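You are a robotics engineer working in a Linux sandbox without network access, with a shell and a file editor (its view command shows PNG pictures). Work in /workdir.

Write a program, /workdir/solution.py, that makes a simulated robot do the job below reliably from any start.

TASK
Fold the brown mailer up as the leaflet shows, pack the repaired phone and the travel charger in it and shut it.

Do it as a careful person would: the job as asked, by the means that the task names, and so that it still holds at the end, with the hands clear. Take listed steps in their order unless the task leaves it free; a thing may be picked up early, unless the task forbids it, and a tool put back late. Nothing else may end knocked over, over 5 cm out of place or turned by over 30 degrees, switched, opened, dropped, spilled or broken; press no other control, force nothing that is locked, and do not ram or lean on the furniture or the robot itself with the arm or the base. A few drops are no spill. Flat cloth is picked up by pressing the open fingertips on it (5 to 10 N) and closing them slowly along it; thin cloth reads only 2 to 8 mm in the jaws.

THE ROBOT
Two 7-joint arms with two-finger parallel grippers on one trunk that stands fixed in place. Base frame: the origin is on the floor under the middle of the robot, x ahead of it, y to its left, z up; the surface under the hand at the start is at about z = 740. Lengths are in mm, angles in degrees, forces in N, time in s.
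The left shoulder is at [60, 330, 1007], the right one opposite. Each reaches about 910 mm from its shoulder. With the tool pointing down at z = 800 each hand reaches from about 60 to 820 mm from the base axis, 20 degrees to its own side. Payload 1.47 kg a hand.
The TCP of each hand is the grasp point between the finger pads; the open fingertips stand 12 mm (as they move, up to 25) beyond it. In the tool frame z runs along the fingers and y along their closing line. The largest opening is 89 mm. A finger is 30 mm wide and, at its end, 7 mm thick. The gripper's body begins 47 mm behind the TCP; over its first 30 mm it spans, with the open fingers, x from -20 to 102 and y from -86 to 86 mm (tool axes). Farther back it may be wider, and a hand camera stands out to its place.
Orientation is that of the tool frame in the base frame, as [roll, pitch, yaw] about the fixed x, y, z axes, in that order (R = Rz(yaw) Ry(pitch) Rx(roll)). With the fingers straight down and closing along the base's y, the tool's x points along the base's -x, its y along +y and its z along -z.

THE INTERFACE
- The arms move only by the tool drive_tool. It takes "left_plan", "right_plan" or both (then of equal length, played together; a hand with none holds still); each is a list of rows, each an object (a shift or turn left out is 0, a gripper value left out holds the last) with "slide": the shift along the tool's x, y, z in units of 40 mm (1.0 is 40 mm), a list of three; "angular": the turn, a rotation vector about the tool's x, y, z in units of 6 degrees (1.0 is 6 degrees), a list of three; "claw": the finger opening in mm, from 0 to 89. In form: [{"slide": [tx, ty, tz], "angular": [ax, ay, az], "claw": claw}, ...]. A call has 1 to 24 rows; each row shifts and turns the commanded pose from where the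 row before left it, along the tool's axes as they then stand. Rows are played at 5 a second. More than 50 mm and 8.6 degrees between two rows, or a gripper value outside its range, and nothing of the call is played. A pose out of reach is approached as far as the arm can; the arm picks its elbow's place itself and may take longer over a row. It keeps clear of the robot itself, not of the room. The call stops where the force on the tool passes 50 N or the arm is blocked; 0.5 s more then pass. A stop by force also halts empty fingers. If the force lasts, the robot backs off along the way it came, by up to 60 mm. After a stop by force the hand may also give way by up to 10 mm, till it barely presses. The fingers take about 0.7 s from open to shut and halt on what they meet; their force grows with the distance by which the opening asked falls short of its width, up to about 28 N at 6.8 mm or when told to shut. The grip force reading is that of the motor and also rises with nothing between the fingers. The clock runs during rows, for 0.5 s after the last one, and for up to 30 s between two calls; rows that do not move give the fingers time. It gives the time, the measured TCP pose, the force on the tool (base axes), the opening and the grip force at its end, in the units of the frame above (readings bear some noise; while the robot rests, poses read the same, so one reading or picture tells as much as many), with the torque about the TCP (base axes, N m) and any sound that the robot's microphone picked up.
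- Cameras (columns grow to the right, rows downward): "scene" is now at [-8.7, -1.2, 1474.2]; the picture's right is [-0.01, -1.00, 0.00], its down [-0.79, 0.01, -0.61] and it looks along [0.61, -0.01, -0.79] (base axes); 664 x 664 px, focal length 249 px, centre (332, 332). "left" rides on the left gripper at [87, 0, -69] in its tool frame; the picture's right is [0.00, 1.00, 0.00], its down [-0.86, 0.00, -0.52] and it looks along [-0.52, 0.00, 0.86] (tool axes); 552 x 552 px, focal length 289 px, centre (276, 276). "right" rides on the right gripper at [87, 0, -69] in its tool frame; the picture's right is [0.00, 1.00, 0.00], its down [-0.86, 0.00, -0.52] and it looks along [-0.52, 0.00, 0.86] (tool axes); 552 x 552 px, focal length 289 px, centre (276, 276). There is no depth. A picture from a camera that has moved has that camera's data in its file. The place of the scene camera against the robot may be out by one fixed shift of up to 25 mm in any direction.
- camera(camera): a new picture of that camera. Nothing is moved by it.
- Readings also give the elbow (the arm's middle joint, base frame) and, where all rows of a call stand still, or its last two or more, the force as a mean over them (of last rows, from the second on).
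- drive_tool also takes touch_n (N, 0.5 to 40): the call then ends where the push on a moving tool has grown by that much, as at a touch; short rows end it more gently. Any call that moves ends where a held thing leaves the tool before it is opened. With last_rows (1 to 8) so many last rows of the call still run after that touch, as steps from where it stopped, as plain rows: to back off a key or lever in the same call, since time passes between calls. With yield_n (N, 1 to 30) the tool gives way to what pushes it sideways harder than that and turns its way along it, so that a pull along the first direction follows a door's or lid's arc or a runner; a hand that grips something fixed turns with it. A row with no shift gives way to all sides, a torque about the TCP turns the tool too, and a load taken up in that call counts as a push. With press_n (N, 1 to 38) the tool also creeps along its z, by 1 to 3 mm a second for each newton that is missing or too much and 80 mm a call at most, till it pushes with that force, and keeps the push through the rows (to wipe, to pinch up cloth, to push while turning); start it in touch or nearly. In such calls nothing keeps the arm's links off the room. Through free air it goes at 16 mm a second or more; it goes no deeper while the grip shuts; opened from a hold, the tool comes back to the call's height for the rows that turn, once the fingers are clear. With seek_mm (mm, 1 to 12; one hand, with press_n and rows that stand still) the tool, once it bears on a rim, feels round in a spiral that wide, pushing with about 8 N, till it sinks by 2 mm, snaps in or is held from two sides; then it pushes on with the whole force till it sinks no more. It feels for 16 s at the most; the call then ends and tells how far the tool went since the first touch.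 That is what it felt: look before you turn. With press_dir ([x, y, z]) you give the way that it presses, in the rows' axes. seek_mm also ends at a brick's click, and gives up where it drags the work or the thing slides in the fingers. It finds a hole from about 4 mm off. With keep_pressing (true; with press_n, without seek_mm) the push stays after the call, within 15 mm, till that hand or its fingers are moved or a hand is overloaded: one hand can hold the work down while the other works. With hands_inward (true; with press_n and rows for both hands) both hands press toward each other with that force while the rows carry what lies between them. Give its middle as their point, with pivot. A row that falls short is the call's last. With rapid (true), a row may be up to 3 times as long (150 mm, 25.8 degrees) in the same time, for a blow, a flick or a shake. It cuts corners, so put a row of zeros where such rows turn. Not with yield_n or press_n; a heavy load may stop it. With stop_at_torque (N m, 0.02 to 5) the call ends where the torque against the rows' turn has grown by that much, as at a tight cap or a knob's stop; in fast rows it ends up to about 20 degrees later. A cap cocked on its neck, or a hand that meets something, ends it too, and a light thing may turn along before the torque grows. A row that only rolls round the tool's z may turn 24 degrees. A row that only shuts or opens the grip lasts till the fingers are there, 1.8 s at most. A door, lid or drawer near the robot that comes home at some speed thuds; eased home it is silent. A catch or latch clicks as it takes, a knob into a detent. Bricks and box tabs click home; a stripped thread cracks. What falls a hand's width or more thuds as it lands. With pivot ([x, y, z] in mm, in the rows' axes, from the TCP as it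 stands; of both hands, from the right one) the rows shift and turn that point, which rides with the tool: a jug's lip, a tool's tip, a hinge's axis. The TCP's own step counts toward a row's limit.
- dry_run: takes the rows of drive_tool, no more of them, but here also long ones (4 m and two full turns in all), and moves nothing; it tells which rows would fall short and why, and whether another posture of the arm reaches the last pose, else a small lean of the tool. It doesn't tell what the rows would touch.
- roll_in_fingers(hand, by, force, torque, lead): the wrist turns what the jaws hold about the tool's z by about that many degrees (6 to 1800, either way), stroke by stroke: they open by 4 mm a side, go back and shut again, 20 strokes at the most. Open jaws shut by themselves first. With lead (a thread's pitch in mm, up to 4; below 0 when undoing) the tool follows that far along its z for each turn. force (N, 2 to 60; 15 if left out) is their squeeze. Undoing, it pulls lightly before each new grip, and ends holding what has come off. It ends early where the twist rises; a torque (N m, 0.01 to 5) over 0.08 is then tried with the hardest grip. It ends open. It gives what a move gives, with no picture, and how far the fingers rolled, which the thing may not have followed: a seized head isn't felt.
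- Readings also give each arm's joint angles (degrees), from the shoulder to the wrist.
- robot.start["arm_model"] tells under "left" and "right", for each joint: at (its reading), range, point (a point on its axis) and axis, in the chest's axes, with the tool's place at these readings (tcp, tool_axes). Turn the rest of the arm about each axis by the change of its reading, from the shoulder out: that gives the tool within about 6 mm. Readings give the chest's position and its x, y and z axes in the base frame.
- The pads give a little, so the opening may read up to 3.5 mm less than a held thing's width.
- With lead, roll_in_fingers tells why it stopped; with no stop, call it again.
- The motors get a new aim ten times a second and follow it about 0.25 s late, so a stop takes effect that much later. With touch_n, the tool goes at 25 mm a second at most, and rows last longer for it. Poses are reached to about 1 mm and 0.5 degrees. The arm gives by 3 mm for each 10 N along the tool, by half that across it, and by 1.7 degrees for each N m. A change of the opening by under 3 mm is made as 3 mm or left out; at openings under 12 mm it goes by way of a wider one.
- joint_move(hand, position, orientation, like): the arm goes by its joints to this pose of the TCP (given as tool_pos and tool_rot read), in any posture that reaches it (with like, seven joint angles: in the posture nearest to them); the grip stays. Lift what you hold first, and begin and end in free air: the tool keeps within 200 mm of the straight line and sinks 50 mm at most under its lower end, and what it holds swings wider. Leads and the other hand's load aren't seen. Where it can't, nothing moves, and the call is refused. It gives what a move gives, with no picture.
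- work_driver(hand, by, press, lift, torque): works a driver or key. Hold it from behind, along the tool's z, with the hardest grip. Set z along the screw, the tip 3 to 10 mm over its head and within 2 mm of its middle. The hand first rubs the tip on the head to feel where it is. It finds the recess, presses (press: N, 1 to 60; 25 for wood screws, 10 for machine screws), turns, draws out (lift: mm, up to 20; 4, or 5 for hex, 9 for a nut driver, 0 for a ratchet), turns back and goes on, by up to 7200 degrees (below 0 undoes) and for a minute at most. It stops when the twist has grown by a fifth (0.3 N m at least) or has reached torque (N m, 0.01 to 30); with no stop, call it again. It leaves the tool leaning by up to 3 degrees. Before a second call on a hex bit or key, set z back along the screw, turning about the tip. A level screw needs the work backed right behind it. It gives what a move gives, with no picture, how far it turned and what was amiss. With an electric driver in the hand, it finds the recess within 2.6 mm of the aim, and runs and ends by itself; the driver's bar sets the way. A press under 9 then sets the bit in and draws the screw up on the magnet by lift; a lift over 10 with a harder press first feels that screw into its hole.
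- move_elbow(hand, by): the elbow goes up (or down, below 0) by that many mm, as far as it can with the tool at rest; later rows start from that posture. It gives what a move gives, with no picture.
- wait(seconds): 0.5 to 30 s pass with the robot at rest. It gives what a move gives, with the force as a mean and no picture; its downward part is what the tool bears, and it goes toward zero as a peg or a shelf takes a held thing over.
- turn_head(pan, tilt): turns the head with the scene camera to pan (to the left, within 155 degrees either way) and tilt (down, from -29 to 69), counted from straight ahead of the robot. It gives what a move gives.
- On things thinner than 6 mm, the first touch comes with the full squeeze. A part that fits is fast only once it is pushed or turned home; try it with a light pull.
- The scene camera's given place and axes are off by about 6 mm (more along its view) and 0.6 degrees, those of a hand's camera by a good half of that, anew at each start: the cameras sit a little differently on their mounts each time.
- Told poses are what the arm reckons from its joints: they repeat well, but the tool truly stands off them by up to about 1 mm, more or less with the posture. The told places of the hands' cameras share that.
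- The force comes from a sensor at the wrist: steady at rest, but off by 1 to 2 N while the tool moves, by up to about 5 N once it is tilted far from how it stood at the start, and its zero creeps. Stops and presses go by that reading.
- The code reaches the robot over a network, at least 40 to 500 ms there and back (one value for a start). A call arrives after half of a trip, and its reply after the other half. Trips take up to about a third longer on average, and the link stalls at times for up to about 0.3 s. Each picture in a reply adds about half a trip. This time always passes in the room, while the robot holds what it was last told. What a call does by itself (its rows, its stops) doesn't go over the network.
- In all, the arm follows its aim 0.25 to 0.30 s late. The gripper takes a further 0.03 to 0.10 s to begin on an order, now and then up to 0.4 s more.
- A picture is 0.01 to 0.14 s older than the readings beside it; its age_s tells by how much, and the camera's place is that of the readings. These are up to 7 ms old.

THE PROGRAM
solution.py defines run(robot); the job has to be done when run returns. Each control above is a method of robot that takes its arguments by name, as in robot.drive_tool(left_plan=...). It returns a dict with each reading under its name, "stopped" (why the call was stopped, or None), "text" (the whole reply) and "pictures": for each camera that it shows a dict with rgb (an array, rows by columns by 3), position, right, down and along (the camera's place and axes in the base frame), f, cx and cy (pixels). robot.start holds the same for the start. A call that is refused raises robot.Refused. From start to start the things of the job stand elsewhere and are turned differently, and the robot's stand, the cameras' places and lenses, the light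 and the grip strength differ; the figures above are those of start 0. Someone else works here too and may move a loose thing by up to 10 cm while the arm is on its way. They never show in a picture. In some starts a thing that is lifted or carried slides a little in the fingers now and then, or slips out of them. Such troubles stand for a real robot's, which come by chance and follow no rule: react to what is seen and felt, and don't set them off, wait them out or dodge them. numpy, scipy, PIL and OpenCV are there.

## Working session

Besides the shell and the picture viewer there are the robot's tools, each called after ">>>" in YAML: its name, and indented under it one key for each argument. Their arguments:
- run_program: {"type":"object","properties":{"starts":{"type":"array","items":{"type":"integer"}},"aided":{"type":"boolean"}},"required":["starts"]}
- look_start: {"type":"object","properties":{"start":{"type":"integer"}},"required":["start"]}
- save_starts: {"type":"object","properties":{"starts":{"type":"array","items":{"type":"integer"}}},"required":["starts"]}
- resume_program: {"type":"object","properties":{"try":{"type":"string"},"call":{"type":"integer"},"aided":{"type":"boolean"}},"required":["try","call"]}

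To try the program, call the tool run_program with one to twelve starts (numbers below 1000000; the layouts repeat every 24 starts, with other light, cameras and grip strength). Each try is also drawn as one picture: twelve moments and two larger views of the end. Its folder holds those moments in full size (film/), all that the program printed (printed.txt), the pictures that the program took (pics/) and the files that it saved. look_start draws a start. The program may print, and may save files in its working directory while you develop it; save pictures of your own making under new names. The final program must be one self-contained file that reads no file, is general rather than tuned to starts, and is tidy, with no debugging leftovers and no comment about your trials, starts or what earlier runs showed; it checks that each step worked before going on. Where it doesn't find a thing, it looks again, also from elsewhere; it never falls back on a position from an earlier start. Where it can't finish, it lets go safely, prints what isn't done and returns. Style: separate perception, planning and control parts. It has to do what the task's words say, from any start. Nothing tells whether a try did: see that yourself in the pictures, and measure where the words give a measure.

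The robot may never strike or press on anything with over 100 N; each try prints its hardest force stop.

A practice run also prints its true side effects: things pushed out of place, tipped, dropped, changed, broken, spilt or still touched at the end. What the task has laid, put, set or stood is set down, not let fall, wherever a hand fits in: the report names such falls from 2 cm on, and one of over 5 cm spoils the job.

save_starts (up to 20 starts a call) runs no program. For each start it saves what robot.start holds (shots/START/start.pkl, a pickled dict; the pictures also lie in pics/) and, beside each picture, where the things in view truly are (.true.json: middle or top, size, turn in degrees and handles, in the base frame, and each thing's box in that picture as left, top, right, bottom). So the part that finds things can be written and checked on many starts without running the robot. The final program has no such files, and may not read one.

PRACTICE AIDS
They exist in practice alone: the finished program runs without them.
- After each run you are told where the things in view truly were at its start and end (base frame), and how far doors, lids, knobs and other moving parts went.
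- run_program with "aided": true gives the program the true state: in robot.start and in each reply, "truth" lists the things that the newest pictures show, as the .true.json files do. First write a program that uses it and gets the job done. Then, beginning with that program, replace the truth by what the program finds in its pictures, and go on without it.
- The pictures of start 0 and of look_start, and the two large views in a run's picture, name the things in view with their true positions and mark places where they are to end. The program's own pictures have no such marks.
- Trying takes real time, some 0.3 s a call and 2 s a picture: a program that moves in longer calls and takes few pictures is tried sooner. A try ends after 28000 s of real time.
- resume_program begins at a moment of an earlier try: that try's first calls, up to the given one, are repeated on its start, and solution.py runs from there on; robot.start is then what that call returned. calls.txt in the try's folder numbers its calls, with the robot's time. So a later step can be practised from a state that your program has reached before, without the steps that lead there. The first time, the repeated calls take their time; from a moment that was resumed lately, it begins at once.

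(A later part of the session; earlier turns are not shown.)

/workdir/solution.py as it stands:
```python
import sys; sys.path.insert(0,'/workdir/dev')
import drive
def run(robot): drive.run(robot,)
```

```bash
cd /workdir; wc -l src/*.py; cat dev/rs.sh; cat dev/drive.py; cat dev/ed.py; cat dev/rl.sh
```

```text
  262 src/p1_model.py
  437 src/p2_sight.py
  300 src/p3_plan.py
  254 src/p4_control.py
  594 src/p5_job.py
 1847 total
#!/bin/bash
# writes a dev solution.py: rs.sh "<arguments of drive.run>"
cat > /workdir/solution.py <<EOT
import sys; sys.path.insert(0,'/workdir/dev')
import drive
def run(robot): drive.run(robot,$1)
EOT
"""Development driver: runs the parts in src with logging, optional truth instead of vision, and resumable states."""
import os,sys,pickle,time,types,traceback,numpy as np
np.set_printoptions(precision=1,suppress=True,linewidth=220)
PARTS=['p1_model','p2_sight','p3_plan','p4_control','p5_job']
def source(): return ''.join(open(f'/workdir/src/{p}.py').read() for p in PARTS if os.path.exists(f'/workdir/src/{p}.py'))
def load():
    M=types.ModuleType('sol'); sys.modules['sol']=M
    for p in PARTS:
        f=f'/workdir/src/{p}.py'
        if os.path.exists(f): exec(compile(open(f).read(),f,'exec'),M.__dict__)
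    return M
NAMES={'front':'front wall','back':'back wall','lid':'lid','tuck':'tuck flap'}
for s in('left','right'):
    NAMES.update({f'{s} {k}':f'{s} {v}' for k,v in {'front ear':'front ear','back ear':'back ear','outer':'outer wall','top':'wall top','inner':'inner wall','wing':'lid wing'}.items()})
THING={'phone':'repaired phone','charger':'travel charger'}
AB=lambda n:''.join(w[0] for w in n.split()).upper()
def true_mailer(T): m=T['brown mailer']; return np.array([*m['centre'][:2],m['yaw']],float),{k:T[v]['now'] for k,v in NAMES.items() if v in T}
def true_thing(T,name): t=T[THING[name]]; return np.array([*t['centre'][:2],t['yaw']],float)
class Stop(BaseException): pass
def run(robot,resume=None,until=None,patch=None,skip=(),record=True,strict=False):
    M=load(); T={}; log=open('log.txt','w',buffering=1); t0=time.time(); S=types.SimpleNamespace(n=0,shown={},work=None,rec=0,step='')
    def upd(r):
        for t in r.get('truth') or []: T[t['name'].replace('brown mailer ','')]=t
    upd(robot.start)
    def changes():
        if 'brown mailer' not in T or S.work is None or S.work.mailer is None: return ''
        p,f=true_mailer(T); q=S.work.mailer.place; d=M.Frame(q).point_in(np.r_[p[:2],740])[:2]; dy=M.wrap(p[2]-q[2])
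        now={AB(k):round(v) for k,v in f.items()}; now['box']=f'({d[0]:.0f},{d[1]:.0f},{dy:.0f})'; now['tilt']=T['brown mailer']['tilt']
        for n in THING:
            if THING[n] in T: t=T[THING[n]]; now[n]=f"({t['centre'][0]:.0f},{t['centre'][1]:.0f},{t['centre'][2]-740:.0f},{t['yaw']:.0f},t{t['tilt']})"
        out=' '.join(f'{k}={v}' for k,v in now.items() if S.shown.get(k,0)!=v); S.shown=now; return out
    call=M.Link.call
    def logged(self,name,**k):
        try: r=call(self,name,**k)
        except M.Trouble as e: log.write(f'   {e}\n'[:300]); raise
        S.n+=1; upd(r); hs=[h for h in('left','right') if h+'_plan' in k or k.get('hand')==h]; where=''
        fr=[f for f in traceback.extract_stack() if f.filename.endswith('p5_job.py')]
        if S.work:
            for h in hs:
                H=S.work.hands[h]; where+=f' {h[0]}{H.place().point} w{H.opening():.0f} F{H.force()}'
                if name=='joint_move': where+=f' q{H.reading("joint angles").round().astype(int)}'
            for h,H in S.work.hands.items():
                if h not in hs and H.hold: where+=f' [{h[0]}F{H.force().round().astype(int)}]'
        extra=[l[:160] for l in r['text'].split('\n') if 'heard' in l or 'out of reach' in l]+(['touch' if 'as was asked' in r['stopped'] else r['stopped'][:130]] if r.get('stopped') else [])
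        log.write(f"{S.n} t{self.readings['time_s']:.0f} {fr[-1].name if fr else ''}:{fr[-1].lineno if fr else ''} {name[:5]}{where} {changes()} {' | '.join(extra)}\n")
        return r
    M.Link.call=logged
    if not hasattr(M,'View'): M.View=lambda camera,picture,hands,*a: (camera,picture,hands)
    view=M.Workplace.view
    def viewed(self,camera):
        v=view(self,camera); S.last=S.__dict__.get('last',[])[-11:]+[(v,dict(camera=camera,picture=S.pic,hands={n:(*h.pose(),h.opening()) for n,h in self.hands.items()},
            joints={n:h.reading('joint angles') for n,h in self.hands.items()},truth=dict(T),call=S.n))]
        return v
    M.Workplace.view=viewed
    pic=M.Link.picture
    def pictured(self,c): S.pic=pic(self,c); return S.pic
    M.Link.picture=pictured
    def plain(a):
        if isinstance(a,M.Mailer): return ('Mailer',a.place,dict(a.folds))
        if isinstance(a,M.Thing): return ('Thing',a.name)
        if isinstance(a,dict): return {plain(k):plain(v) for k,v in a.items()}
        return a
    def wrapped(name,f):
        def g(self,view,*a,**k):
            views=view if isinstance(view,list) else [view]+(a[0] if name=='calibrate' else []); args=a[1:] if name=='calibrate' else a
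            data=[d for v in views for w,d in S.last if w is v]; t=time.time(); res=None; S.cl=S.sc=np.nan
            try: res=f(self,view,*a,**k); return res
            finally:
                if record and data:
                    S.rec+=1; pickle.dump(dict(name=name,views=data,args=[plain(x) for x in args],kw=plain(k),step=S.step,result=plain(res),errors=self.errors),open(f'look_{S.rec:03d}.pkl','wb'))
                msg=''; TT=data[-1]['truth'] if data else T
                if isinstance(res,M.Mailer):
                    msg=f'{res.place} '+' '.join(f'{AB(k)}={res.folds[k]:.0f}' for k in (a[1] if name=='follow_mailer' else ()))
                    if 'brown mailer' in TT:
                        p,fo=true_mailer(TT); e=np.r_[M.Frame(p).point_in(np.r_[res.place[:2],740])[:2],M.wrap(res.place[2]-p[2])]
                        msg+=f' ERR {e} '+' '.join(f'{AB(k)}{res.folds.get(k,0)-v:+.0f}' for k,v in fo.items() if abs(res.folds.get(k,0)-v)>4)
                elif isinstance(res,np.ndarray) and a and isinstance(a[0],M.Thing):
                    msg=f'{a[0].name} {res}'
                    if THING[a[0].name] in TT: e=res[:3]-true_thing(TT,a[0].name); e[2]=M.wrap(e[2],180); msg+=f' ERR {e}'
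                else: msg=(a[0].name+' ' if a and isinstance(a[0],M.Thing) else '')+str(res)
                log.write(f'   SEEN {S.rec} {name} {str().join(v.camera[0] for v in views)} {msg} sc{S.sc:.2f} cl{S.cl:.2f} ({time.time()-t:.1f}s)\n')
        return g
    cl,sp=M.clarity,M.spot
    def clarity(*a,**k): S.cl=cl(*a,**k); return S.cl
    def spot(*a): r=sp(*a); S.sc=r[0]; return r
    M.clarity,M.spot=clarity,spot
    for name in('follow_mailer','find_blank','calibrate','find_thing','held_thing','bench_edge'):
        setattr(M.Sight,name,wrapped(name,getattr(M.Sight,name)))
    init=M.Workplace.__init__
    def inited(self,robot): init(self,robot); S.work=self
    M.Workplace.__init__=inited
    def save(work,tag):
        holds={id(v):k for k,v in M.__dict__.items() if isinstance(v,M.Aim)}
        st=dict(T=T,n=S.n,step=S.step,model={k:S.model[k] for k in('arm_model','chest position')},
                work={k:v for k,v in work.__dict__.items() if k not in('link','hands','sight','overview','close_view')},sight=work.sight.__dict__,overview=work.overview,
                hands={n:dict(home=h.home,width=h.width,zero=h.zero,command=h.command,pinching=h.pinching,hold=holds.get(id(h.hold),h.hold)) for n,h in work.hands.items()})
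        pickle.dump(st,open(f'state_{S.n}.pkl','wb'))
    carry_out=M.carry_out
    def carried_out(work,step):
        if step.words==until: raise Stop
        if step.words in skip or (S.skipping and step.words!=S.skipping): return True
        S.skipping=None; S.step=step.words
        def do():
            save(work,step.words); log.write(f'=== {step.words} (resume at {S.n})\n'); n=S.start=S.n
            if strict and S.prev==step.words and 'bring' not in step.words and 'pack' not in step.words: print('RETRY needed:',step.words); raise Stop
            S.prev=step.words
            try: step.do()
            except M.Trouble as e:
                log.write(f'   TROUBLE {e}\n')
                if strict and not('phone' in str(e) or 'charger' in str(e) or 'slipped' in str(e)): print(n,'TROUBLE',e); raise Stop
                raise
        def check():
            try: step.check and step.check()
            finally:
                if work.mailer and 'bring' not in step.words and 'pack' not in step.words and not step.done(): print(f'{S.start} {step.words}:',' '.join(f'{AB(k)}={v:.0f}' for k,v in work.mailer.folds.items() if abs(v-S.folds.get(k,0))>3)); S.folds=dict(work.mailer.folds)
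        return carry_out(work,step._replace(do=do,check=check))
    M.carry_out=carried_out; S.skipping=S.prev=None; S.folds={}; S.model=robot.start
    if resume:
        st=pickle.load(open('/workdir/runs/'+resume,'rb')); T.update(st['T']); S.n=st['n']; S.skipping=st['step']; S.model=st['model']
        if 'left_tool_pos' not in robot.start: robot.start.update(robot.wait(seconds=.5)); S.n+=1
        robot.start.update(st['model'])
        def restore(work,robot):
            inited(work,robot)
            work.__dict__.update(st['work']); work.sight.__dict__.update(st['sight']); work.overview=st['overview']; work.know(work.mailer); S.folds=dict(work.mailer.folds)
            for n,d in st['hands'].items():
                work.hands[n].__dict__.update(d)
                if isinstance(d['hold'],str): work.hands[n].hold=getattr(M,d['hold'])
        M.Workplace.__init__=restore
    S.T=T; S.log=log
    if patch: patch(M,S)
    try: M.run(robot)
    except Stop: pass
    print(f'{S.n} calls, {time.time()-t0:.0f} s')
"""Small helper for exact replacements in the sources."""
class Ed:
    def __init__(s,p): s.p=p if p[0]=='/' else '/workdir/'+(f'src/{p}.py' if p[0]=='p' else p); s.t=open(s.p).read()
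    def __call__(s,a,b,n=1):
        assert s.t.count(a)==n,(a,s.t.count(a)); s.t=s.t.replace(a,b); open(s.p,'w').write(s.t); return s
    def between(s,a,b,new):
        i=s.t.index(a); j=s.t.index(b,i); return s(s.t[i:j],new)
#!/bin/bash
# the roll part of a log: rl.sh run [attempt] [side]
awk -v k=${2:-1} -v s="=== roll the ${3:-right}" '/^===/{on=0} index($0,s){n++; if(n==k)on=1} on' /workdir/runs/$1/log.txt | grep -E "roll_side|press_tabs|SEEN|TROUB" | grep -v joint | tail -n +4 | sed -E 's/ t[0-9]+ (roll_side|press_tabs_home)//; s/ drive//; s/ +/ /g; s/\[ /[/g; s/ \]/]/g' | cut -c1-190
```

```bash
cd /workdir; cat src/p5_job.py
```

```text
# ======================================================================== the job

def search(find, views):
    """Looks for something in one view after another."""
    for view in views:
        try:
            return find(view)
        except Trouble as trouble:
            reason = trouble
    raise reason


class Workplace:
    """The hands and the eyes, and what is known of the things on the bench."""

    def __init__(self, robot):
        self.link, self.sight = Link(robot), Sight()
        self.hands = {name: Hand(self.link, name) for name in SIDES}
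        for hand, partner in permutations(self.hands.values()):
            hand.partner = partner
        self.mailer = self.station = self.overview = self.close_view = None
        self.things, self.boxed, self.latched, self.charger_side = {}, set(), set(), 1

    def know(self, mailer):
        self.mailer = mailer
        for hand in self.hands.values():
            hand.frame = Frame(mailer.place, flipped=hand.name == 'left')

    def fold(self, name):
        return self.mailer.folds.get(name, 0)

    def pair(self, side):
        """The hand that works on this side, and the one that holds the mailer meanwhile."""
        return self.hands[side], self.hands[side].partner

    def view(self, camera):
        picture = self.link.picture(camera)
        return View(camera, picture, {name: (*hand.pose(), hand.opening()) for name, hand in self.hands.items()})

    def view_from(self, hand, aim):
        hand.enter([aim.aside(), aim])
        hand.go([aim])
        self.close_view = self.view(hand.name)
        hand.go([aim.aside(z=aim.point[2])])
        return self.close_view

    def take_overview(self):
        for hand in self.hands.values():
            hand.rest()
        self.overview = self.view('scene')

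    def look(self, hand, expected=(), aim=LOOK_LOW):
        """Finds the mailer anew, and the folds that are expected at new angles. A surprise takes a second view."""
        hand.withdraw()
        views, expected = [self.view_from(hand, aim)], dict(expected)
        with suppress(Trouble):
            mailer = self.sight.follow_mailer(views, self.mailer, expected)
            if all(abs(mailer.folds[name] - angle) < 7 for name, angle in expected.items()):
                return self.know(mailer)
        self.know(self.sight.follow_mailer(views + [self.view_from(hand, LOOK_WIDE)], self.mailer, expected))

    def hold_down(self, hand, aim, force, by=()):
        if hand.hold is not aim:
            hand.withdraw()
            hand.press(aim, force, by)

    def hold_wall(self, hand, aim):
        if hand.hold is not aim:
            hand.withdraw()
            hand.pinch(aim, 44)
            hand.push((0, 0, -12))

    def holder_last(self):
        return sorted(self.hands.values(), key=lambda hand: hand.hold is not None)

    def free_hands(self):
        for hand in self.holder_last():
            hand.withdraw()


# ------------------------------------------------------------------------ finding things

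def find_blank(work, pans):
    work.link.call('turn_head', pan=next(pans), tilt=55)
    work.take_overview()
    work.know(work.sight.find_blank(work.overview))


def calibrate(work):
    """Views of the flat blank from several sides tell how the cameras really sit."""
    views = []
    for hand in work.hands.values():
        with hand.working_in(Frame(calibration_place(work.mailer.place), flipped=hand.name == 'left')):
            for aim in CALIBRATION:
                hand.enter([aim])
                views.append(work.view(hand.name))
        hand.rest()
    work.know(work.sight.calibrate(work.overview, views, work.mailer))
    work.station = station_behind(work.sight.bench_edge(work.overview))
    for hand in work.hands.values():
        hand.home = Frame(work.station, flipped=hand.name == 'left')


def bench_views(work):
    """The overview, and then a view from each hand over its half of the bench."""
    yield work.overview
    for hand in work.hands.values():
        with hand.working_in(hand.home):
            view = work.view_from(hand, LOOK_WIDE)
        yield view


def find_things(work):
    """Finds the things that are not in the mailer."""
    work.take_overview()
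    for thing in (PHONE, CHARGER):
        if thing not in work.boxed:
            work.things[thing] = search(lambda view: work.sight.find_thing(view, thing, work.mailer), bench_views(work))


def survey(work):
    find_things(work)
    work.know(search(work.sight.find_blank, bench_views(work)))


# ------------------------------------------------------------------------ carrying

Carry = namedtuple('Carry', 'cost hand grasp goal aims')


def carries(work, thing, goals, lean, mailer):
    """The ways to take a thing with that lean of the hand and to bring it to a goal, with their costs."""
    place, edges = work.things[thing], mailer_edges(state_of(work.mailer)).points
    obstacles = np.vstack([edges[edges[:, 2] > BENCH + 10]] + [
        np.insert(outline_of(other, at), 2, BENCH + 12, 1) for other, at in work.things.items() if other != thing])
    for grasp in grasps(thing, place, lean, mailer):
        room, ahead = room_for(grasp.opened(grasp.width + 16), obstacles)
        risk = 8 * max(0, 6 - room) + max(0, ahead - max(740, place[0] + 50))
        for (hand, goal), turn in product(goals, (0, 180, -180)):
            goal = vec(*goal[:2], place[2] + wrap(goal[2] - place[2], 180) + turn)
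            way = [carried(grasp, place, stop).moved(z=height) for stop, height in carry_way(place, goal, mailer)]
            if mailer and way[-1].axes[1, 0] * (goal[1] - mailer.place[1]) > 0:
                continue
            aims = [grasp.drawn_back(130), grasp, *way, carried(grasp, place, goal)]
            with hand.working_in(WORLD):
                postures = hand.arm.postures([hand.target(aim) for aim in aims], CARRY_SWINGS)
            if postures:
                yield Carry(postures[0][0] + risk + 0.1 * np.linalg.norm(goal - place), hand, grasp, goal, aims)


def plan_carry(work, thing, goals, mailer):
    """The best way to carry a thing to one of the goals (hand, place); the hand leans only if it has to."""
    for leans in ((0,),) if mailer else ((0,), (18, -18), (32, -32)):
        options = [option for lean in leans for option in carries(work, thing, goals, lean, mailer)]
        if options:
            return min(options, key=lambda option: option.cost)
    raise Trouble(f'no hand gets the {thing.name} to its place')


def close_in(work, thing, hand, grasp):
    """Brings the fingers down around a thing, aiming anew on the way. Gives the aim, or None if it lies elsewhere."""
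    boxed = in_tray(work.mailer, work.things[thing])
    for distance in (70 if boxed else 45, 0):
        believed = work.things[thing]
        place = work.things[thing] = work.sight.find_thing(work.view(hand.name), thing, work.mailer, believed)
        if np.linalg.norm(place - believed) > 25:
            return None
        grasp = carried(grasp, believed, place)
        hand.settle()
        around = grasp.opened(grasp.width + (8 if boxed else 20))
        if hand.go([around.drawn_back(distance)], touch=not distance and 4):
            raise Trouble(f'the fingers came down on the {thing.name}')
    return grasp


def take(work, thing, goals, mailer):
    """Grips a thing, and gives the plan for carrying it."""
    for _ in range(3):
        plan = plan_carry(work, thing, goals, mailer)
        hand = plan.hand
        with hand.working_in(WORLD):
            hand.enter([aim.opened(WIDE) for aim in plan.aims], CARRY_SWINGS)
            grasp = close_in(work, thing, hand, plan.grasp)
            if grasp:
                hand.hold, hand.pinching = grasp, True
                if abs(hand.grip(0) - grasp.width + 1) > 4:
                    raise Trouble(f'the fingers missed the {thing.name}')
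                return plan._replace(grasp=grasp.opened(0))
            hand.go([plan.aims[0].opened(WIDE)])
        hand.rest()
    raise Trouble(f'the {thing.name} does not stay in its place')


def lower_into_mailer(work, thing, hand, aim, goal):
    """Lowers a thing between the walls, allowing for how it has slid in the fingers. True if it reached the floor."""
    for trust in (1, 1, 0):
        seen = work.sight.held_thing(work.view(hand.name), thing, work.mailer, goal, OVER_THE_RIM)
        over_seat = aim.moved(*(goal[:2] - seen[:2]) * trust, CARD)
        height = hand.touch_down(over_seat, above=OVER_THE_RIM - CARD) - over_seat.point[2]
        if height < 27:
            if height > 10:  # it stands on the edge of the other thing
                hand.touch_down(over_seat.moved(*3 * unit(goal[:2] - work.mailer.place[:2])), above=height + 3)
            return True
        hand.go([aim.moved(z=OVER_THE_RIM)], step=25, carrying=True)
    return False


def carry(work, thing, goals, mailer=None):
    """Takes a thing from where it lies and sets it down at one of the goals, on the bench or in the mailer."""
    _, hand, grasp, goal, _ = take(work, thing, goals, mailer)
    place, width = work.things[thing], round(hand.opening())
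    way = [carried(grasp, place, stop).moved(z=height) for stop, height in carry_way(place, goal, mailer)]
    work.boxed.discard(thing)
    with hand.working_in(WORLD):
        try:
            hand.go(way, step=25, carrying=True)
            if not mailer:
                hand.touch_down(carried(grasp, place, goal), above=18, below=8)
            elif lower_into_mailer(work, thing, hand, carried(grasp, place, goal), goal):
                work.things[thing] = goal
                work.boxed.add(thing)
            else:
                hand.touch_down(grasp, by=way[::-1], above=LOW)
        finally:
            hand.grip(width + (7 if mailer else 16))
            hand.hold, hand.pinching = None, False
            hand.go([hand.place(commanded=True).drawn_back(150)])


# ------------------------------------------------------------------------ getting ready

def in_the_way(work):
    """The things that lie on the blank's route or too far off to be taken upright."""
    cover = route_cover(work.mailer.place, work.station)
    return [thing for thing, place in work.things.items() if distances_to(thing, place, cover).min() < 22
            or min(np.linalg.norm(place[:2] - hand.arm.shoulder[:2]) for hand in work.hands.values()) > 640]


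def park(work, thing):
    """Lays a thing aside, in easy reach, where the bench is bare."""
    place, clutter = work.things[thing], work.sight.clutter(work.overview)
    taken = np.vstack([route_cover(work.mailer.place, work.station), clutter[distances_to(thing, place, clutter) > 28]]
                      + [outline_of(other, at) for other, at in work.things.items() if other != thing])
    carry(work, thing, [(hand, spot) for hand in work.hands.values()
                        for spot in islice(parking_spots(thing, place, taken, hand.arm), 2)])


def at_station(work):
    offset = work.mailer.place - work.station
    return abs(offset[0]) < 7 and abs(offset[1]) < 12 and abs(wrap(offset[2])) < 3.5 and not in_the_way(work)


def bring_to_station(work):
    """Clears the blank's route, or else slides it a stretch of its way."""
    for thing in in_the_way(work):
        return park(work, thing)
    ways = drag_ways(work.mailer.place, work.station)
    drag_along(work.link, {work.hands[name]: aims for name, aims in ways.items()}, 14)


# ------------------------------------------------------------------------ folding

def lift_front_edge(hand, x, radius, angle, preload):
    """A finger pad presses on the cut edge and lifts it by friction, about a crease at that radius."""
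    edge = front_edge(x)
    hand.enter([edge.aside(), edge, edge.moved(y=radius / 2, z=radius)])
    hand.touch_down(edge.moved(y=-7), by=[edge.moved(y=-8, z=110)], below=6)
    hand.shift((0, 9, -0.5), step=3)
    hand.push((0, preload, -3), rounds=5, tolerance=1.5)
    if abs(hand.place(edge.pad).point[1] - edge.point[1]) > 5:
        raise Trouble('the finger did not find the edge of the card')
    start = hand.place(edge.pad, commanded=True)
    radius -= GIVE * preload
    crease = start.point + vec(0, radius, 0)
    hand.go([start._replace(point=arc(crease, radius, a, FORWARD)) for a in span(0, angle, np.degrees(7 / radius))])
    hand.link.wait(1)
    off = start._replace(point=arc(crease, radius + 22, angle, FORWARD))
    hand.go([off, off.moved(y=-40), off.moved(y=-40, z=max(0, 130 - off.point[2]))])


def loosen_back(work, preloads):
    """Raises the base against the held back wall, which leaves their crease a little bent."""
    worker, holder = work.pair('right')
    work.hold_down(holder, HOLD_BACK, (0, -7, -34))
    work.look(worker)
    lift_front_edge(worker, 30, 173.5, 56, next(preloads))


def level_base(work):
    """Presses the base flat, so that the loosened back wall shows how far it stands off the bench."""
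    worker, holder = work.pair('right')
    worker.withdraw()
    work.hold_down(holder, HOLD_FRONT_OF_BASE, (0, 0, -20))
    work.look(worker, {'back': 18})


def raise_back(work):
    worker, holder = work.pair('right')
    if work.fold('back') < 45:
        if holder.hold is not HOLD_FRONT_OF_BASE:
            level_base(work)
        aims = [under_lid(angle) for angle in span(max(5, work.fold('back') - 11), 105, 5)]
        worker.enter([aims[0].aside()] + aims[::5])
        worker.go([aims[0].moved(190, -100, 110), aims[0].moved(60, 5, 60), aims[0].moved(45, 5, 15), aims[0]])
        worker.go(aims, step=18)
        work.link.wait(3)
        worker.go([under_lid(angle) for angle in span(100, 40, 10)])
        worker.withdraw()
    work.hold_down(holder, HOLD_FLAP, (0, 0, -25))
    work.look(worker, {'back': 51}, LOOK_HIGH)
    aims = [under_lid(angle) for angle in span(work.fold('back') - 16, 143, 5)]
    worker.enter([aims[0].aside()] + aims[::5])
    worker.go([aims[0].moved(190, -60, 30), aims[0].moved(60, 5, 0), aims[0]])
    worker.go(aims, step=18)
    work.link.wait(12)
    worker.go([under_lid(angle) for angle in span(135, 62, 10)])
    worker.shift((130, 0, 0))


def loosen_front(work, preloads):
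    worker, holder = work.pair('right')
    work.hold_down(holder, HOLD_BACK_OF_BASE, (0, -7, -34))
    work.look(worker)
    lift_front_edge(worker, 45, 60.5, 88, next(preloads))


def push_front(worker, first, last, dwell):
    aims = [on_front(angle) for angle in span(first, last, 5)]
    worker.enter([aims[0].aside()] + aims[::6])
    worker.go([aims[0].moved(0, -25, 90), aims[0].moved(0, -18, 0), aims[0]])
    worker.go(aims, step=10)
    worker.link.wait(dwell)
    clear = on_front(100).moved(y=-35, z=12)
    worker.go([on_front(angle) for angle in span(last, 100, 5)] + [clear], step=10)
    worker.shift((0, 0, 60))


def raise_front(work):
    worker, holder = work.pair('right')
    if holder.hold is not HOLD_BACK_OF_BASE:
        work.hold_down(holder, HOLD_BACK_OF_BASE, (0, -7, -34))
        work.look(worker)
    push_front(worker, max(39, work.fold('front') - 10), 145, 12)


def fold_ears(work, side):
    worker, holder = work.pair(side)
    worker.withdraw()
    work.hold_down(holder, HOLD_BASE, (0, 0, -25))
    work.look(worker)
    walls = [wall for wall in ('back', 'front') if work.fold(f'{side} {wall} ear') <= 80]
    worker.enter([on_ear(walls[0], 0).aside()] + [on_ear(wall, angle) for wall in walls for angle in (0, 70, 150)])
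    for wall in walls:
        start, end = on_ear(wall, 0, gap=10), on_ear(wall, 70)
        worker.go([start.moved(70, 0, 80), start.moved(35, 0, 10), start])
        worker.go([on_ear(wall, angle) for angle in span(0, 152, 8)], step=10)
        work.link.wait(12)
        worker.go([on_ear(wall, angle) for angle in span(142, 70, 10)] + [end.moved(40, 0, 15), end.moved(70, 0, 70)],
                  step=20)


def straighten_front(work):
    worker, holder = work.pair('left')
    worker.withdraw()
    work.hold_down(holder, HOLD_BASE, (0, 0, -25))
    push_front(worker, work.fold('front') - 12, 97, 3)


def hold_for_rolling(work, holder):
    """Takes hold of the mailer so that its back wall stands upright, and gives the line that it tilts about."""
    if holder.name in work.latched:
        work.hold_wall(holder, PINCH_SIDE)
        return vec(98, 0, 0)
    if not holder.pinching:
        holder.withdraw()
        upright = on_lid_corner(88, work.fold('lid'))
        holder.pinch(on_lid_corner(work.fold('back'), work.fold('lid')), 56, [upright], aside=(20, 160))
        holder.go([upright], step=6, turn=4)
        holder.push((0, 0, -10))
    return vec(226, 0, 0)


def press_tabs_home(work, worker):
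    """Pushes the rolled wall down, and again with a firm grip if need be. True once both of its tabs have clicked."""
    due = 2 * len(work.latched) + 2
    for firm in (False, True):
        if firm:
            worker.ease()
            worker.grip(18)
            worker.shift((0, 0, 24 - worker.place().point[2]), step=6)
            worker.grip(0)
        for _ in range(6):
            if work.link.clicks < due and worker.force()[2] < 30:
                worker.shift((0, 0, -4), step=2)
        if work.link.clicks >= due:
            return True
    return False


def roll_side(work, side):
    """Rolls a side flap up, over the ears and down inside, till its tabs click into the base."""
    worker, holder = work.pair(side)
    worker.withdraw()
    pivot = hold_for_rolling(work, holder)
    work.look(worker, {'back': 87})
    aims = [under_flap(angle) for angle in span(21, 90, 5)]
    worker.enter([aims[0].aside()] + aims[::4] + rolling()[::2] + squeezing()[-1:], swings=(55, 62, 70))
    worker.go([aims[0].moved(60, 0, 90), aims[0].moved(50, 0, 10)])
    holder.ease()
    level = holder.place(commanded=True)
    holder.go([level.turned(rot('y', np.degrees(66 / (226 + pivot[0]))), pivot)], step=12, turn=3)
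    worker.go(aims[:1])
    holder.go([level], step=10, turn=3)
    holder.push((0, 0, -12))
    if not work.latched:  # a leaning back wall would lift its ear against the rolled wall
        holder.go([holder.place(commanded=True).turned(rot('x', 90 - work.fold('back')), BACK_CREASE)], step=3)
    worker.go(aims, step=12)
    worker.go(rolling(), step=6)
    worker.hold, worker.pinching = PINCH_SIDE.moved(), True
    worker.go(squeezing(), step=3)
    for lean in (4, 8, 0, -5, 6, 0):
        if worker.opening() > 11 or lean == 0:
            worker.go([worker.place(commanded=True)._replace(axes=tool(0, lean, FORWARD))], turn=2)
    if press_tabs_home(work, worker):
        work.latched.add(side)
        work.know(work.mailer._replace(folds={**work.mailer.folds, **TRAY, **rolled(side)}))


def fold_wing(work, side):
    """Leaves a wing a little short of square, so that it will spring against the side wall and hold the lid."""
    worker, holder = work.pair(side)
    worker.withdraw()
    work.hold_wall(holder, PINCH_FRONT)
    work.look(worker, aim=LOOK_HIGH)
    start, end = on_wing(0, gap=14), on_wing(70)
    worker.enter([start.aside(20), start, on_wing(80), on_wing(155)], swings=(0, 20, 40))
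    worker.go([start.moved(70, 12, 0), start])
    worker.go([on_wing(angle) for angle in span(0, 155, 8)], step=10)
    work.link.wait(12)
    worker.go([on_wing(angle) for angle in span(146, 70, 10)] + [end.moved(80, 0, 10)], step=15)


def lid_angle(work):
    """How far the lid leans from upright toward the front."""
    return work.fold('back') + work.fold('lid') - 90


def fold_tuck(work):
    """Bends the tuck flap forward while the lid swings back, which leaves the tray open."""
    worker, holder = work.pair('right')
    worker.withdraw()
    work.hold_wall(holder, PINCH_FRONT)
    work.look(worker, {'lid': work.fold('lid'), 'tuck': work.fold('tuck')}, LOOK_HIGH)
    first, last = vec(lid_angle(work), lid_angle(work) + work.fold('tuck')), vec(-75, 68)
    aims = [on_tuck(*(first + (last - first) * part)) for part in np.linspace(0, 1, 17)]
    worker.pinch(aims[0], 44, aims[4::4], swings=(40, 55, 70), aside=(0, 280))
    worker.go(aims, step=10, turn=5)
    work.link.wait(12)
    worker.go([on_tuck(*(last * part)) for part in np.linspace(1, 0.6, 6)], step=10, turn=5)
    worker.grip(30)
    worker.hold, worker.pinching = None, False
    clear = worker.place(commanded=True).drawn_back(70)
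    worker.go([clear, clear._replace(point=vec(*clear.point[:2], max(clear.point[2], 240)))])


# ------------------------------------------------------------------------ packing and shutting

def is_packed(work, thing):
    if thing not in work.boxed:
        return False
    offset = (work.things[thing] - seat_in(work.mailer, thing, work.charger_side)) @ Frame(work.mailer.place).axes
    return abs(offset[0]) < 6.5 and abs(offset[1]) < 20 and abs(wrap(offset[2], 180)) < 12


def pack(work):
    """Sets the next thing into its seat."""
    work.free_hands()
    find_things(work)
    if not work.boxed:
        work.charger_side = 1 if work.things[CHARGER][1] < work.mailer.place[1] else -1
    thing = CHARGER if is_packed(work, PHONE) else PHONE
    seat = seat_in(work.mailer, thing, work.charger_side)
    carry(work, thing, [(hand, seat) for hand in work.hands.values()], work.mailer)


def look_inside(work):
    set_down, work.boxed = work.boxed, set()
    work.free_hands()
    work.look(work.hands['right'], {'lid': work.fold('lid')}, LOOK_HIGH)
    for thing in set_down:
        with suppress(Trouble):
            work.things[thing] = work.sight.find_thing(work.close_view, thing, work.mailer, work.things[thing])
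            work.boxed.add(thing)


def is_shut(work):
    return lid_angle(work) > 82


def shut(work):
    worker, holder = work.pair('left')
    worker.withdraw()
    work.hold_down(holder, HOLD_RIM, (0, 0, -12), nudging())
    work.look(worker, {'lid': work.fold('lid')}, LOOK_HIGH)
    aims = [shutting(angle) for angle in span(lid_angle(work) - 5, 96, 3)]
    worker.enter([aims[0].aside(aims[0].point[1], aims[0].point[2] + 40)] + aims[::8], swings=(20, 40, 55))
    worker.go([aims[0].moved(z=32), aims[0]])
    try:
        worker.go(aims, step=10, rows=8)
        work.link.wait(15)
    finally:
        worker.shift((0, 0, 60), step=8)
    work.free_hands()


# ------------------------------------------------------------------------ the sequence

Step = namedtuple('Step', 'words do check done tries', defaults=(3,))


def steps(work):
    def looking(side, expected=(), aim=LOOK_LOW):
        return partial(work.look, work.hands[side], expected, aim)

    def folded(angle, *panels):
        return lambda: all(work.fold(panel) > angle for panel in panels)

    yield Step('find the mailer', partial(find_blank, work, cycle((0, 15, -15))), None, lambda: work.mailer)
    yield Step('measure the mailer', partial(calibrate, work), None, lambda: work.station is not None)
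    yield Step('find the phone and the charger', partial(find_things, work), None, lambda: len(work.things) == 2)
    yield Step('bring the mailer to the hands', partial(bring_to_station, work), partial(survey, work),
               partial(at_station, work), 18)
    yield Step('loosen the back wall', partial(loosen_back, work, cycle((10, 12, 14))), partial(level_base, work),
               folded(10, 'back'), 8)
    yield Step('raise the back wall', partial(raise_back, work), looking('right', {'back': 80}, LOOK_HIGH),
               folded(73, 'back'))
    yield Step('loosen the front wall', partial(loosen_front, work, cycle((12, 14, 16))),
               looking('right', {'front': 46}), folded(36, 'front'), 8)
    yield Step('raise the front wall', partial(raise_front, work), looking('right', {'front': 84}), folded(75, 'front'))
    for side in SIDES:
        ears = {f'{side} back ear': 85, f'{side} front ear': 85}
        yield Step(f'fold the {side} ears in', partial(fold_ears, work, side),
                   looking(side, {**ears, 'front': 77, 'back': 76}), folded(77, *ears))
    yield Step('set the front wall upright', partial(straighten_front, work), looking('left', {'front': 85}),
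               folded(81, 'front'))
    for side in SIDES:
        yield Step(f'roll the {side} wall in', partial(roll_side, work, side), looking(side),
                   lambda side=side: side in work.latched)
    for side in reversed(SIDES):
        yield Step(f'fold the {side} wing in', partial(fold_wing, work, side),
                   looking(side, {f'{side} wing': 87}, LOOK_HIGH), folded(79, f'{side} wing'))
    yield Step('fold the tuck flap', partial(fold_tuck, work), looking('right', {'lid': -43, 'tuck': 86}, LOOK_HIGH),
               folded(75, 'tuck'))
    yield Step('pack the phone and the charger', partial(pack, work), partial(look_inside, work),
               lambda: is_packed(work, PHONE) and is_packed(work, CHARGER), 10)
    yield Step('shut the lid', partial(shut, work), looking('left', {'lid': 91, 'tuck': 90}, LOOK_SIDE),
               partial(is_shut, work), 4)


def attempt(action, words):
    try:
        action()
        return True
    except (Trouble, ValueError) as trouble:
        print(f'Trouble while trying to {words}: {trouble}.')
        return False


def let_go(work):
    for hand in work.holder_last():
        attempt(hand.withdraw, 'let go')


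def carry_out(work, step):
    """Does a step, and does it again while a look at the result shows that it is not done."""
    for _ in range(step.tries):
        if step.done():
            return True
        if not attempt(step.do, step.words):
            let_go(work)
        if step.check:
            attempt(step.check, 'look')
    return step.done()


def run(robot):
    work = Workplace(robot)
    todo = list(steps(work))
    while todo and carry_out(work, todo[0]):
        todo.pop(0)
    let_go(work)
    print('Not done: ' + '; '.join(step.words for step in todo) + '.' if todo else 'The mailer is packed and shut.')
```

```bash
cd /workdir; cat src/p3_plan.py
```

```text
# ======================================================================== planning
# Plans for the mailer are for the right hand, in the mailer's frame; the left hand takes them mirrored.

class Aim(namedtuple('Aim', 'point axes width pad', defaults=(0, 0))):
    """A pose of the hand, given by its fingertips: their middle (pad 0) or the edge of one pad (1 or -1)."""

    def moved(self, x=0, y=0, z=0):
        return self._replace(point=self.point + vec(x, y, z))

    def drawn_back(self, distance):
        return self._replace(point=self.point - self.axes[:, 2] * distance)

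    def opened(self, width):
        """The same pose of the TCP with another opening."""
        shift = fingertip(width, self.pad) - fingertip(self.width, self.pad)
        return self._replace(point=self.point + self.axes @ shift, width=width)

    def turned(self, turn, pivot):
        return self._replace(point=pivot + turn @ (self.point - pivot), axes=turn @ self.axes)

    def aside(self, y=-10, z=160):
        """The same attitude at the place beside the mailer where the arm is free to change its posture."""
        return self._replace(point=vec(260, y, z))


def fingertip(width, pad):
    return vec(0, pad * width / 2, finger_reach(width))


def tool(toward, lean, camera):
    """Axes of a hand that leans from upright toward an azimuth, with its camera on the given side."""
    z = -rot(heading(toward + 90), lean) @ UP
    camera = vec(*camera)
    x = unit(camera - z * (camera @ z))
    return np.stack([x, np.cross(z, x), z], 1)


OUTWARD, INWARD, FORWARD, REARWARD = (1, 0, 0), (-1, 0, 0), (0, -1, 0), (0, 1, 0)


def arc(hinge, radius, angle, outward):
    return vec(*hinge) + radius * (np.cos(np.radians(angle)) * vec(*outward) + np.sin(np.radians(angle)) * UP)


def against(folds, name, spot, axes, gap=0):
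    """The aim at which the shut fingers just touch a panel's outer face, near a spot of the flat blank."""
    panel_axes, origin = panel_poses(folds)[name]
    point = origin + panel_axes @ vec(*spot, 0)
    fingers = (point + SHUT_FINGERS @ axes.T - origin) @ panel_axes
    depth = fingers[within(fingers, PANELS[name].outline), 2].max()
    return Aim(point - panel_axes[:, 2] * (depth + CARD / 2 + gap), axes)


WALLS_UP = {'front': 84, 'back': 84}
TRAY = {'front': 89, 'back': 89}
REST = Aim(vec(390, -90, 220), tool(0, 0, REARWARD), WIDE)
LOOK_LOW = Aim(vec(120, -40, 190), tool(0, 15, FORWARD), WIDE)
LOOK_HIGH = Aim(vec(130, -10, 270), tool(0, 15, FORWARD), WIDE)
LOOK_WIDE = Aim(vec(200, -95, 300), tool(0, 25, FORWARD), WIDE)
LOOK_SIDE = Aim(vec(200, -50, 130), tool(0, 55, FORWARD), WIDE)
CALIBRATION = [Aim(vec(110, -50, 210), tool(0, 15, FORWARD), WIDE),
               Aim(vec(40, 20, 200), tool(0, 0, OUTWARD), WIDE),
               Aim(vec(60, 110, 200), tool(0, 10, heading(60)), WIDE)]
HOLD_BACK = Aim(vec(20, 90, CARD), tool(90, 24, REARWARD), WIDE)
HOLD_FRONT_OF_BASE = Aim(vec(20, -22, CARD), tool(-90, 15, FORWARD), WIDE)
HOLD_BACK_OF_BASE = Aim(vec(50, 12, CARD), tool(0, 0, FORWARD), WIDE)
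HOLD_FLAP = Aim(vec(195, 0, CARD), tool(0, 20, OUTWARD), WIDE)
HOLD_BASE = Aim(vec(40, -3, CARD), tool(0, 20, OUTWARD))
HOLD_RIM = Aim(vec(88.5, -5, 70), tool(0, 85, FORWARD))
PINCH_FRONT = Aim(vec(40, -56.5, 28), tool(0, 15, OUTWARD))
PINCH_SIDE = Aim(vec(95, -10, 25), tool(0, 0, FORWARD))


def front_edge(x):
    """One open finger just outside the flat front wall's edge."""
    return Aim(vec(x, -117, 0), tool(-90, 6, OUTWARD), 50, 1)


def under_lid(angle):
    """Raising the back wall from under the far end of the lid."""
    return Aim(arc((63, 56.5, CARD / 2), 188, angle, REARWARD),
               tool(4, ramp(angle, (5, 140), (60, 45)), (0, ramp(angle, (5, 50), (-0.3, 0)), 1)))


def on_front(angle):
    axes = rot('x', ramp(angle, (35, 70, 110), (12, 10, 0))) @ tool(0, 5, heading(8))
    return against({'front': angle}, 'front', (66, -105), axes)


def on_ear(wall, angle, gap=0):
    if wall == 'back':
        axes = tool(ramp(angle, (30, 130), (0, -20)), ramp(angle, (60, 140), (48, 35)),
                    (ramp(angle, (30, 130), (0.15, -0.15)), -1, 0))
    else:
        axes = tool(0, 30, (0.15, -1, 0))
    name = f'right {wall} ear'
    return against({**WALLS_UP, name: angle}, name, (133, 82 if wall == 'back' else -82), axes, gap)


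BACK_CREASE = vec(70, 56.5, CARD / 2)


def on_lid_corner(back, lid):
    """Holding the lid's lower corner from the side, for these angles of the back wall and the lid."""
    return Aim(arc(BACK_CREASE, 82, back, REARWARD), rot('x', back + lid - 90) @ tool(0, 86, UP))


def under_flap(angle):
    axes = tool(0, ramp(angle, (20, 90), (48, 28)), FORWARD) @ rot('z', ramp(angle, (30, 80), (25, 0)))
    spot = ramp(angle, (25, 90), (208, 202)), ramp(angle, (15, 80), (-30, -10))
    return against({'right outer': angle, 'right top': ramp(angle, (20, 90), (4, 10))}, 'right inner', spot, axes)


def rolling():
    """The inner finger takes the flap over and down into the tray, while the outer one backs the wall."""
    return [Aim(vec(x, -10, z), tool(0, lean, FORWARD), width, 1) for x, z, lean, width in (
        (88, 98, 26, 0), (76, 91, 24, 20), (66, 80, 22, 42), (62, 71, 20, 48), (61, 63, 18, 48), (60, 52, 10, 47),
        (60, 40, 3, 46), (61, 30, 0, 44))]


def squeezing():
    """The fingers close on the rolled wall, down by its tabs."""
    return [Aim(vec(x, -10, z), tool(0, 0, FORWARD), width, 1) for x, z, width in (
        (66, 20, 36), (72, 12, 29), (77, 10, 24), (81, 10, 20), (85, 11, 16), (89, 12, 12), (91.5, 13, 8))]


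def rolled(side):
    """The folds of a side once its tabs have clicked home."""
    return {f'{side} {name}': angle
            for name, angle in (('front ear', 90), ('back ear', 90), ('outer', 90), ('top', 80), ('inner', 99))}


def on_wing(angle, gap=0):
    lid = ramp(angle, (0, 15, 70, 110, 150), (3, 9, 5, 1, -3))
    axes = tool(ramp(angle, (0, 150), (10, -10)), 70, FORWARD)
    return against({**TRAY, 'lid': lid, 'right wing': angle}, 'right wing', (128, 178), axes, gap)


LID_CREASE = vec(0, 57, 62.2)
LID_LENGTH = 109.8


def on_tuck(lid, tuck):
    """Holding the tuck flap by its faces; both angles are from upright, toward the front."""
    crease = LID_CREASE + rot('x', lid) @ UP * LID_LENGTH
    return Aim(crease + rot('x', tuck) @ vec(10, 0, 24), rot('x', tuck) @ tool(0, 12, INWARD))


def nudging():
    """The fingertips nudge the side wall to a known place, so that they can bear on its rim and miss the wing."""
    return [HOLD_RIM._replace(point=vec(x, -5, z)) for x, z in (
        (112, 110), (112, 54), (104, 54), (100, 54), *[(96.2, 54)] * 3, (102, 54), (102, 80))]


def shutting(lid):
    """The rear finger brings the lid down, while the front one bends the tuck flap in behind the front wall."""
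    along = ramp(lid, (-45, 0, 32, 42, 54), (92, 88, 95, 95, 74))
    lean = ramp(lid, (-45, 0, 32, 42, 54, 70, 90), (-15, -8, -4, 0, 12, 24, 20))
    axes = rot('x', lean) @ tool(0, 0, INWARD)
    end = LID_CREASE + rot('x', lid) @ vec(10, CARD / 2, LID_LENGTH)
    down = axes[:, 2] if lid < lean else -rot('x', lid) @ UP
    return Aim(end + down * (LID_LENGTH - along), axes, ramp(lid, (33, 42, 71, 77), (WIDE, 38, 38, 66)), 1)


# Plans for moving things about are in the base frame, with heights counted from the bench.

STATION = vec(450, 0, -90)
TURNING_SPOT = vec(25, 110)
MIDDLE = vec(0, 45, 0)
DRAG_SPOTS = (((190, 0), (-190, 0)), ((0, 205), (0, -88)), ((135, 0), (-190, 0)), ((190, 0), (-135, 0)))


def station_behind(edge):
    """Where the mailer is folded: between the arms, with room for a finger between it and the bench's edge."""
    return vec(np.clip(edge + 155, STATION[0], STATION[0] + 24), *STATION[1:])


def calibration_place(place):
    """A place near the blank, as near as both hands reach, for the views that calibrate the cameras."""
    return place_around(np.clip(middle_of(place), (440, -200), (530, 200)), STATION[2])


def middle_of(place):
    return Frame(place).point_out(MIDDLE)[:2]


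def place_around(middle, yaw):
    return vec(*(middle - (rot('z', yaw) @ MIDDLE)[:2]), yaw)


def between(place, goal, part):
    return place_around(middle_of(place) + (middle_of(goal) - middle_of(place)) * part,
                        place[2] + (goal[2] - place[2]) * part)


def next_place(place, station):
    """Where the blank goes next on its way to the station; a large turn is made where there is room for it."""
    turn = wrap(station[2] - place[2])
    spot, near = (station[:2] + TURNING_SPOT, 60) if abs(turn) > 30 else (middle_of(station), 150)
    return place_around(spot, place[2] + turn * (np.linalg.norm(middle_of(place) - spot) < near))


def dragging(place, goal, spot):
    """A fingertip presses on a spot of the blank and goes further than it, since the card lags behind."""
    return [Aim(Frame(between(place, goal, part)).point_out(vec(*spot, CARD - BENCH)), tool(0, 0, (1, 0, 0)))
            for part in np.linspace(-0.14, 1.14, 17)]


def drag_ways(place, station):
    """The aims of each hand for the next stroke: one hand slides the blank, and it takes both to turn it."""
    goal = next_place(place, station)
    if goal[2] == place[2]:
        return {'left' if place[1] > 0 else 'right': dragging(place, goal, (0, 0))}
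    for turn in range(66, 0, -6):
        end = place_around(middle_of(goal), place[2] + np.clip(goal[2] - place[2], -turn, turn))
        for pair in DRAG_SPOTS:
            for right, left in permutations([dragging(place, end, spot) for spot in pair]):
                if all(b.point[1] - a.point[1] > 160 and min(a.point[0], b.point[0]) > station[0] - 135
                       for a, b in zip(right, left)):
                    return {'right': right, 'left': left}
    return {'right': dragging(place, place + vec(60, 0, 0), (0, 0))}


def route_cover(place, station):
    """Points that the blank passes over on its way to the station."""
    rim = np.vstack([np.linspace(a, b, 4) for panel in PANELS.values()
                     for a, b in zip(panel.outline, np.roll(panel.outline, -1, 0))])
    rim, places = np.c_[rim, np.zeros(len(rim))], [place]
    for _ in range(3):
        places += [between(places[-1], next_place(places[-1], station), part) for part in np.linspace(0, 1, 16)]
    return np.vstack([Frame(place).point_out(rim)[:, :2] for place in places])


def distances_to(thing, place, points):
    """How far points lie outside a thing's outline."""
    offsets = np.abs((points - place[:2]) @ rot('z', place[2])[:2, :2]) - np.array(thing.size[:2]) / 2
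    return np.linalg.norm(np.maximum(offsets, 0), axis=-1)


def outline_of(thing, place):
    half = np.array(thing.size[:2]) / 2
    grid = np.stack(np.meshgrid(span(-half[0], half[0], 8), span(-half[1], half[1], 8)), -1).reshape(-1, 2)
    return place[:2] + grid @ rot('z', place[2])[:2, :2].T


def parking_spots(thing, place, taken, arm):
    """Places for a thing that lie clear of the taken points and in easy reach, the nearest first."""
    spots = [vec(x, arm.outward * y, yaw)
             for x in span(340, 700, 15) for y in span(0, 390, 15) for yaw in (place[2], 90)]
    spots = [spot for spot in spots if 330 < np.linalg.norm(spot[:2] - arm.shoulder[:2]) < 620]
    spots.sort(key=lambda spot: np.linalg.norm(spot[:2] - place[:2]) + abs(spot[1])
               + 0.5 * abs(wrap(spot[2] - place[2], 180)))
    return (spot for spot in spots if distances_to(thing, spot, taken).min() > 38)


def seat_in(mailer, thing, side):
    """Where a thing belongs in the mailer, with the charger toward that side."""
    x, y, yaw = thing.seat
    return vec(*Frame(mailer.place).point_out(vec(x * side, y, 0))[:2], mailer.place[2] + yaw)


def in_tray(mailer, place):
    return within(Frame(mailer.place).point_in(vec(*place[:2], BENCH)), PANELS['base'].outline)


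def grasps(thing, place, lean, packing):
    """Ways to take a thing from above; for packing it is held high, and across the mailer."""
    for across in (thing.held_across,) if packing or thing.size[1] > WIDE - 20 else (0, 1):
        for camera in place[2] + 90 * across + vec(90, 270):
            height = (8 if packing else 4) + 15 * abs(np.sin(np.radians(lean)))
            yield Aim(vec(*place[:2], height), tool(camera, lean, heading(camera)), thing.size[across])


def carried(aim, place, goal):
    """The aim that goes with a held thing from one place to another."""
    return aim.turned(rot('z', goal[2] - place[2]), vec(*place[:2], 0)).moved(*(goal[:2] - place[:2]))


LOW, OVER_THE_RIM = 30, 80


def carry_way(place, goal, mailer=None):
    """Places and heights that end above the goal. Into the mailer they lead over a side wall, clear of the lid."""
    height, over = LOW, []
    if mailer and in_tray(mailer, place):
        height = OVER_THE_RIM
    elif mailer:
        frame = Frame(mailer.place)
        side = np.sign(frame.point_in(vec(*place[:2], BENCH))[0])
        beside = vec(*frame.point_out(vec(215 * side, -5, 0))[:2], goal[2])
        goal, over = beside, [(beside, OVER_THE_RIM), (goal, OVER_THE_RIM)]
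    return [(place + (goal - place) * part, height) for part in (0, 0.33, 0.67, 1)] + over


def room_for(aim, obstacles):
    """How far the hand at an aim stays from the nearest of the points, and how far ahead it reaches."""
    tcp = WORLD.point_out(aim.point - aim.axes @ fingertip(aim.width, aim.pad))
    balls = hand_spheres(tcp, aim.axes, aim.width, own=False)
    gaps = np.linalg.norm(obstacles[:, None] - balls[:, :3], axis=-1) - balls[:, 3]
    return gaps.min(initial=100), (balls[:, 0] + balls[:, 3]).max()
```

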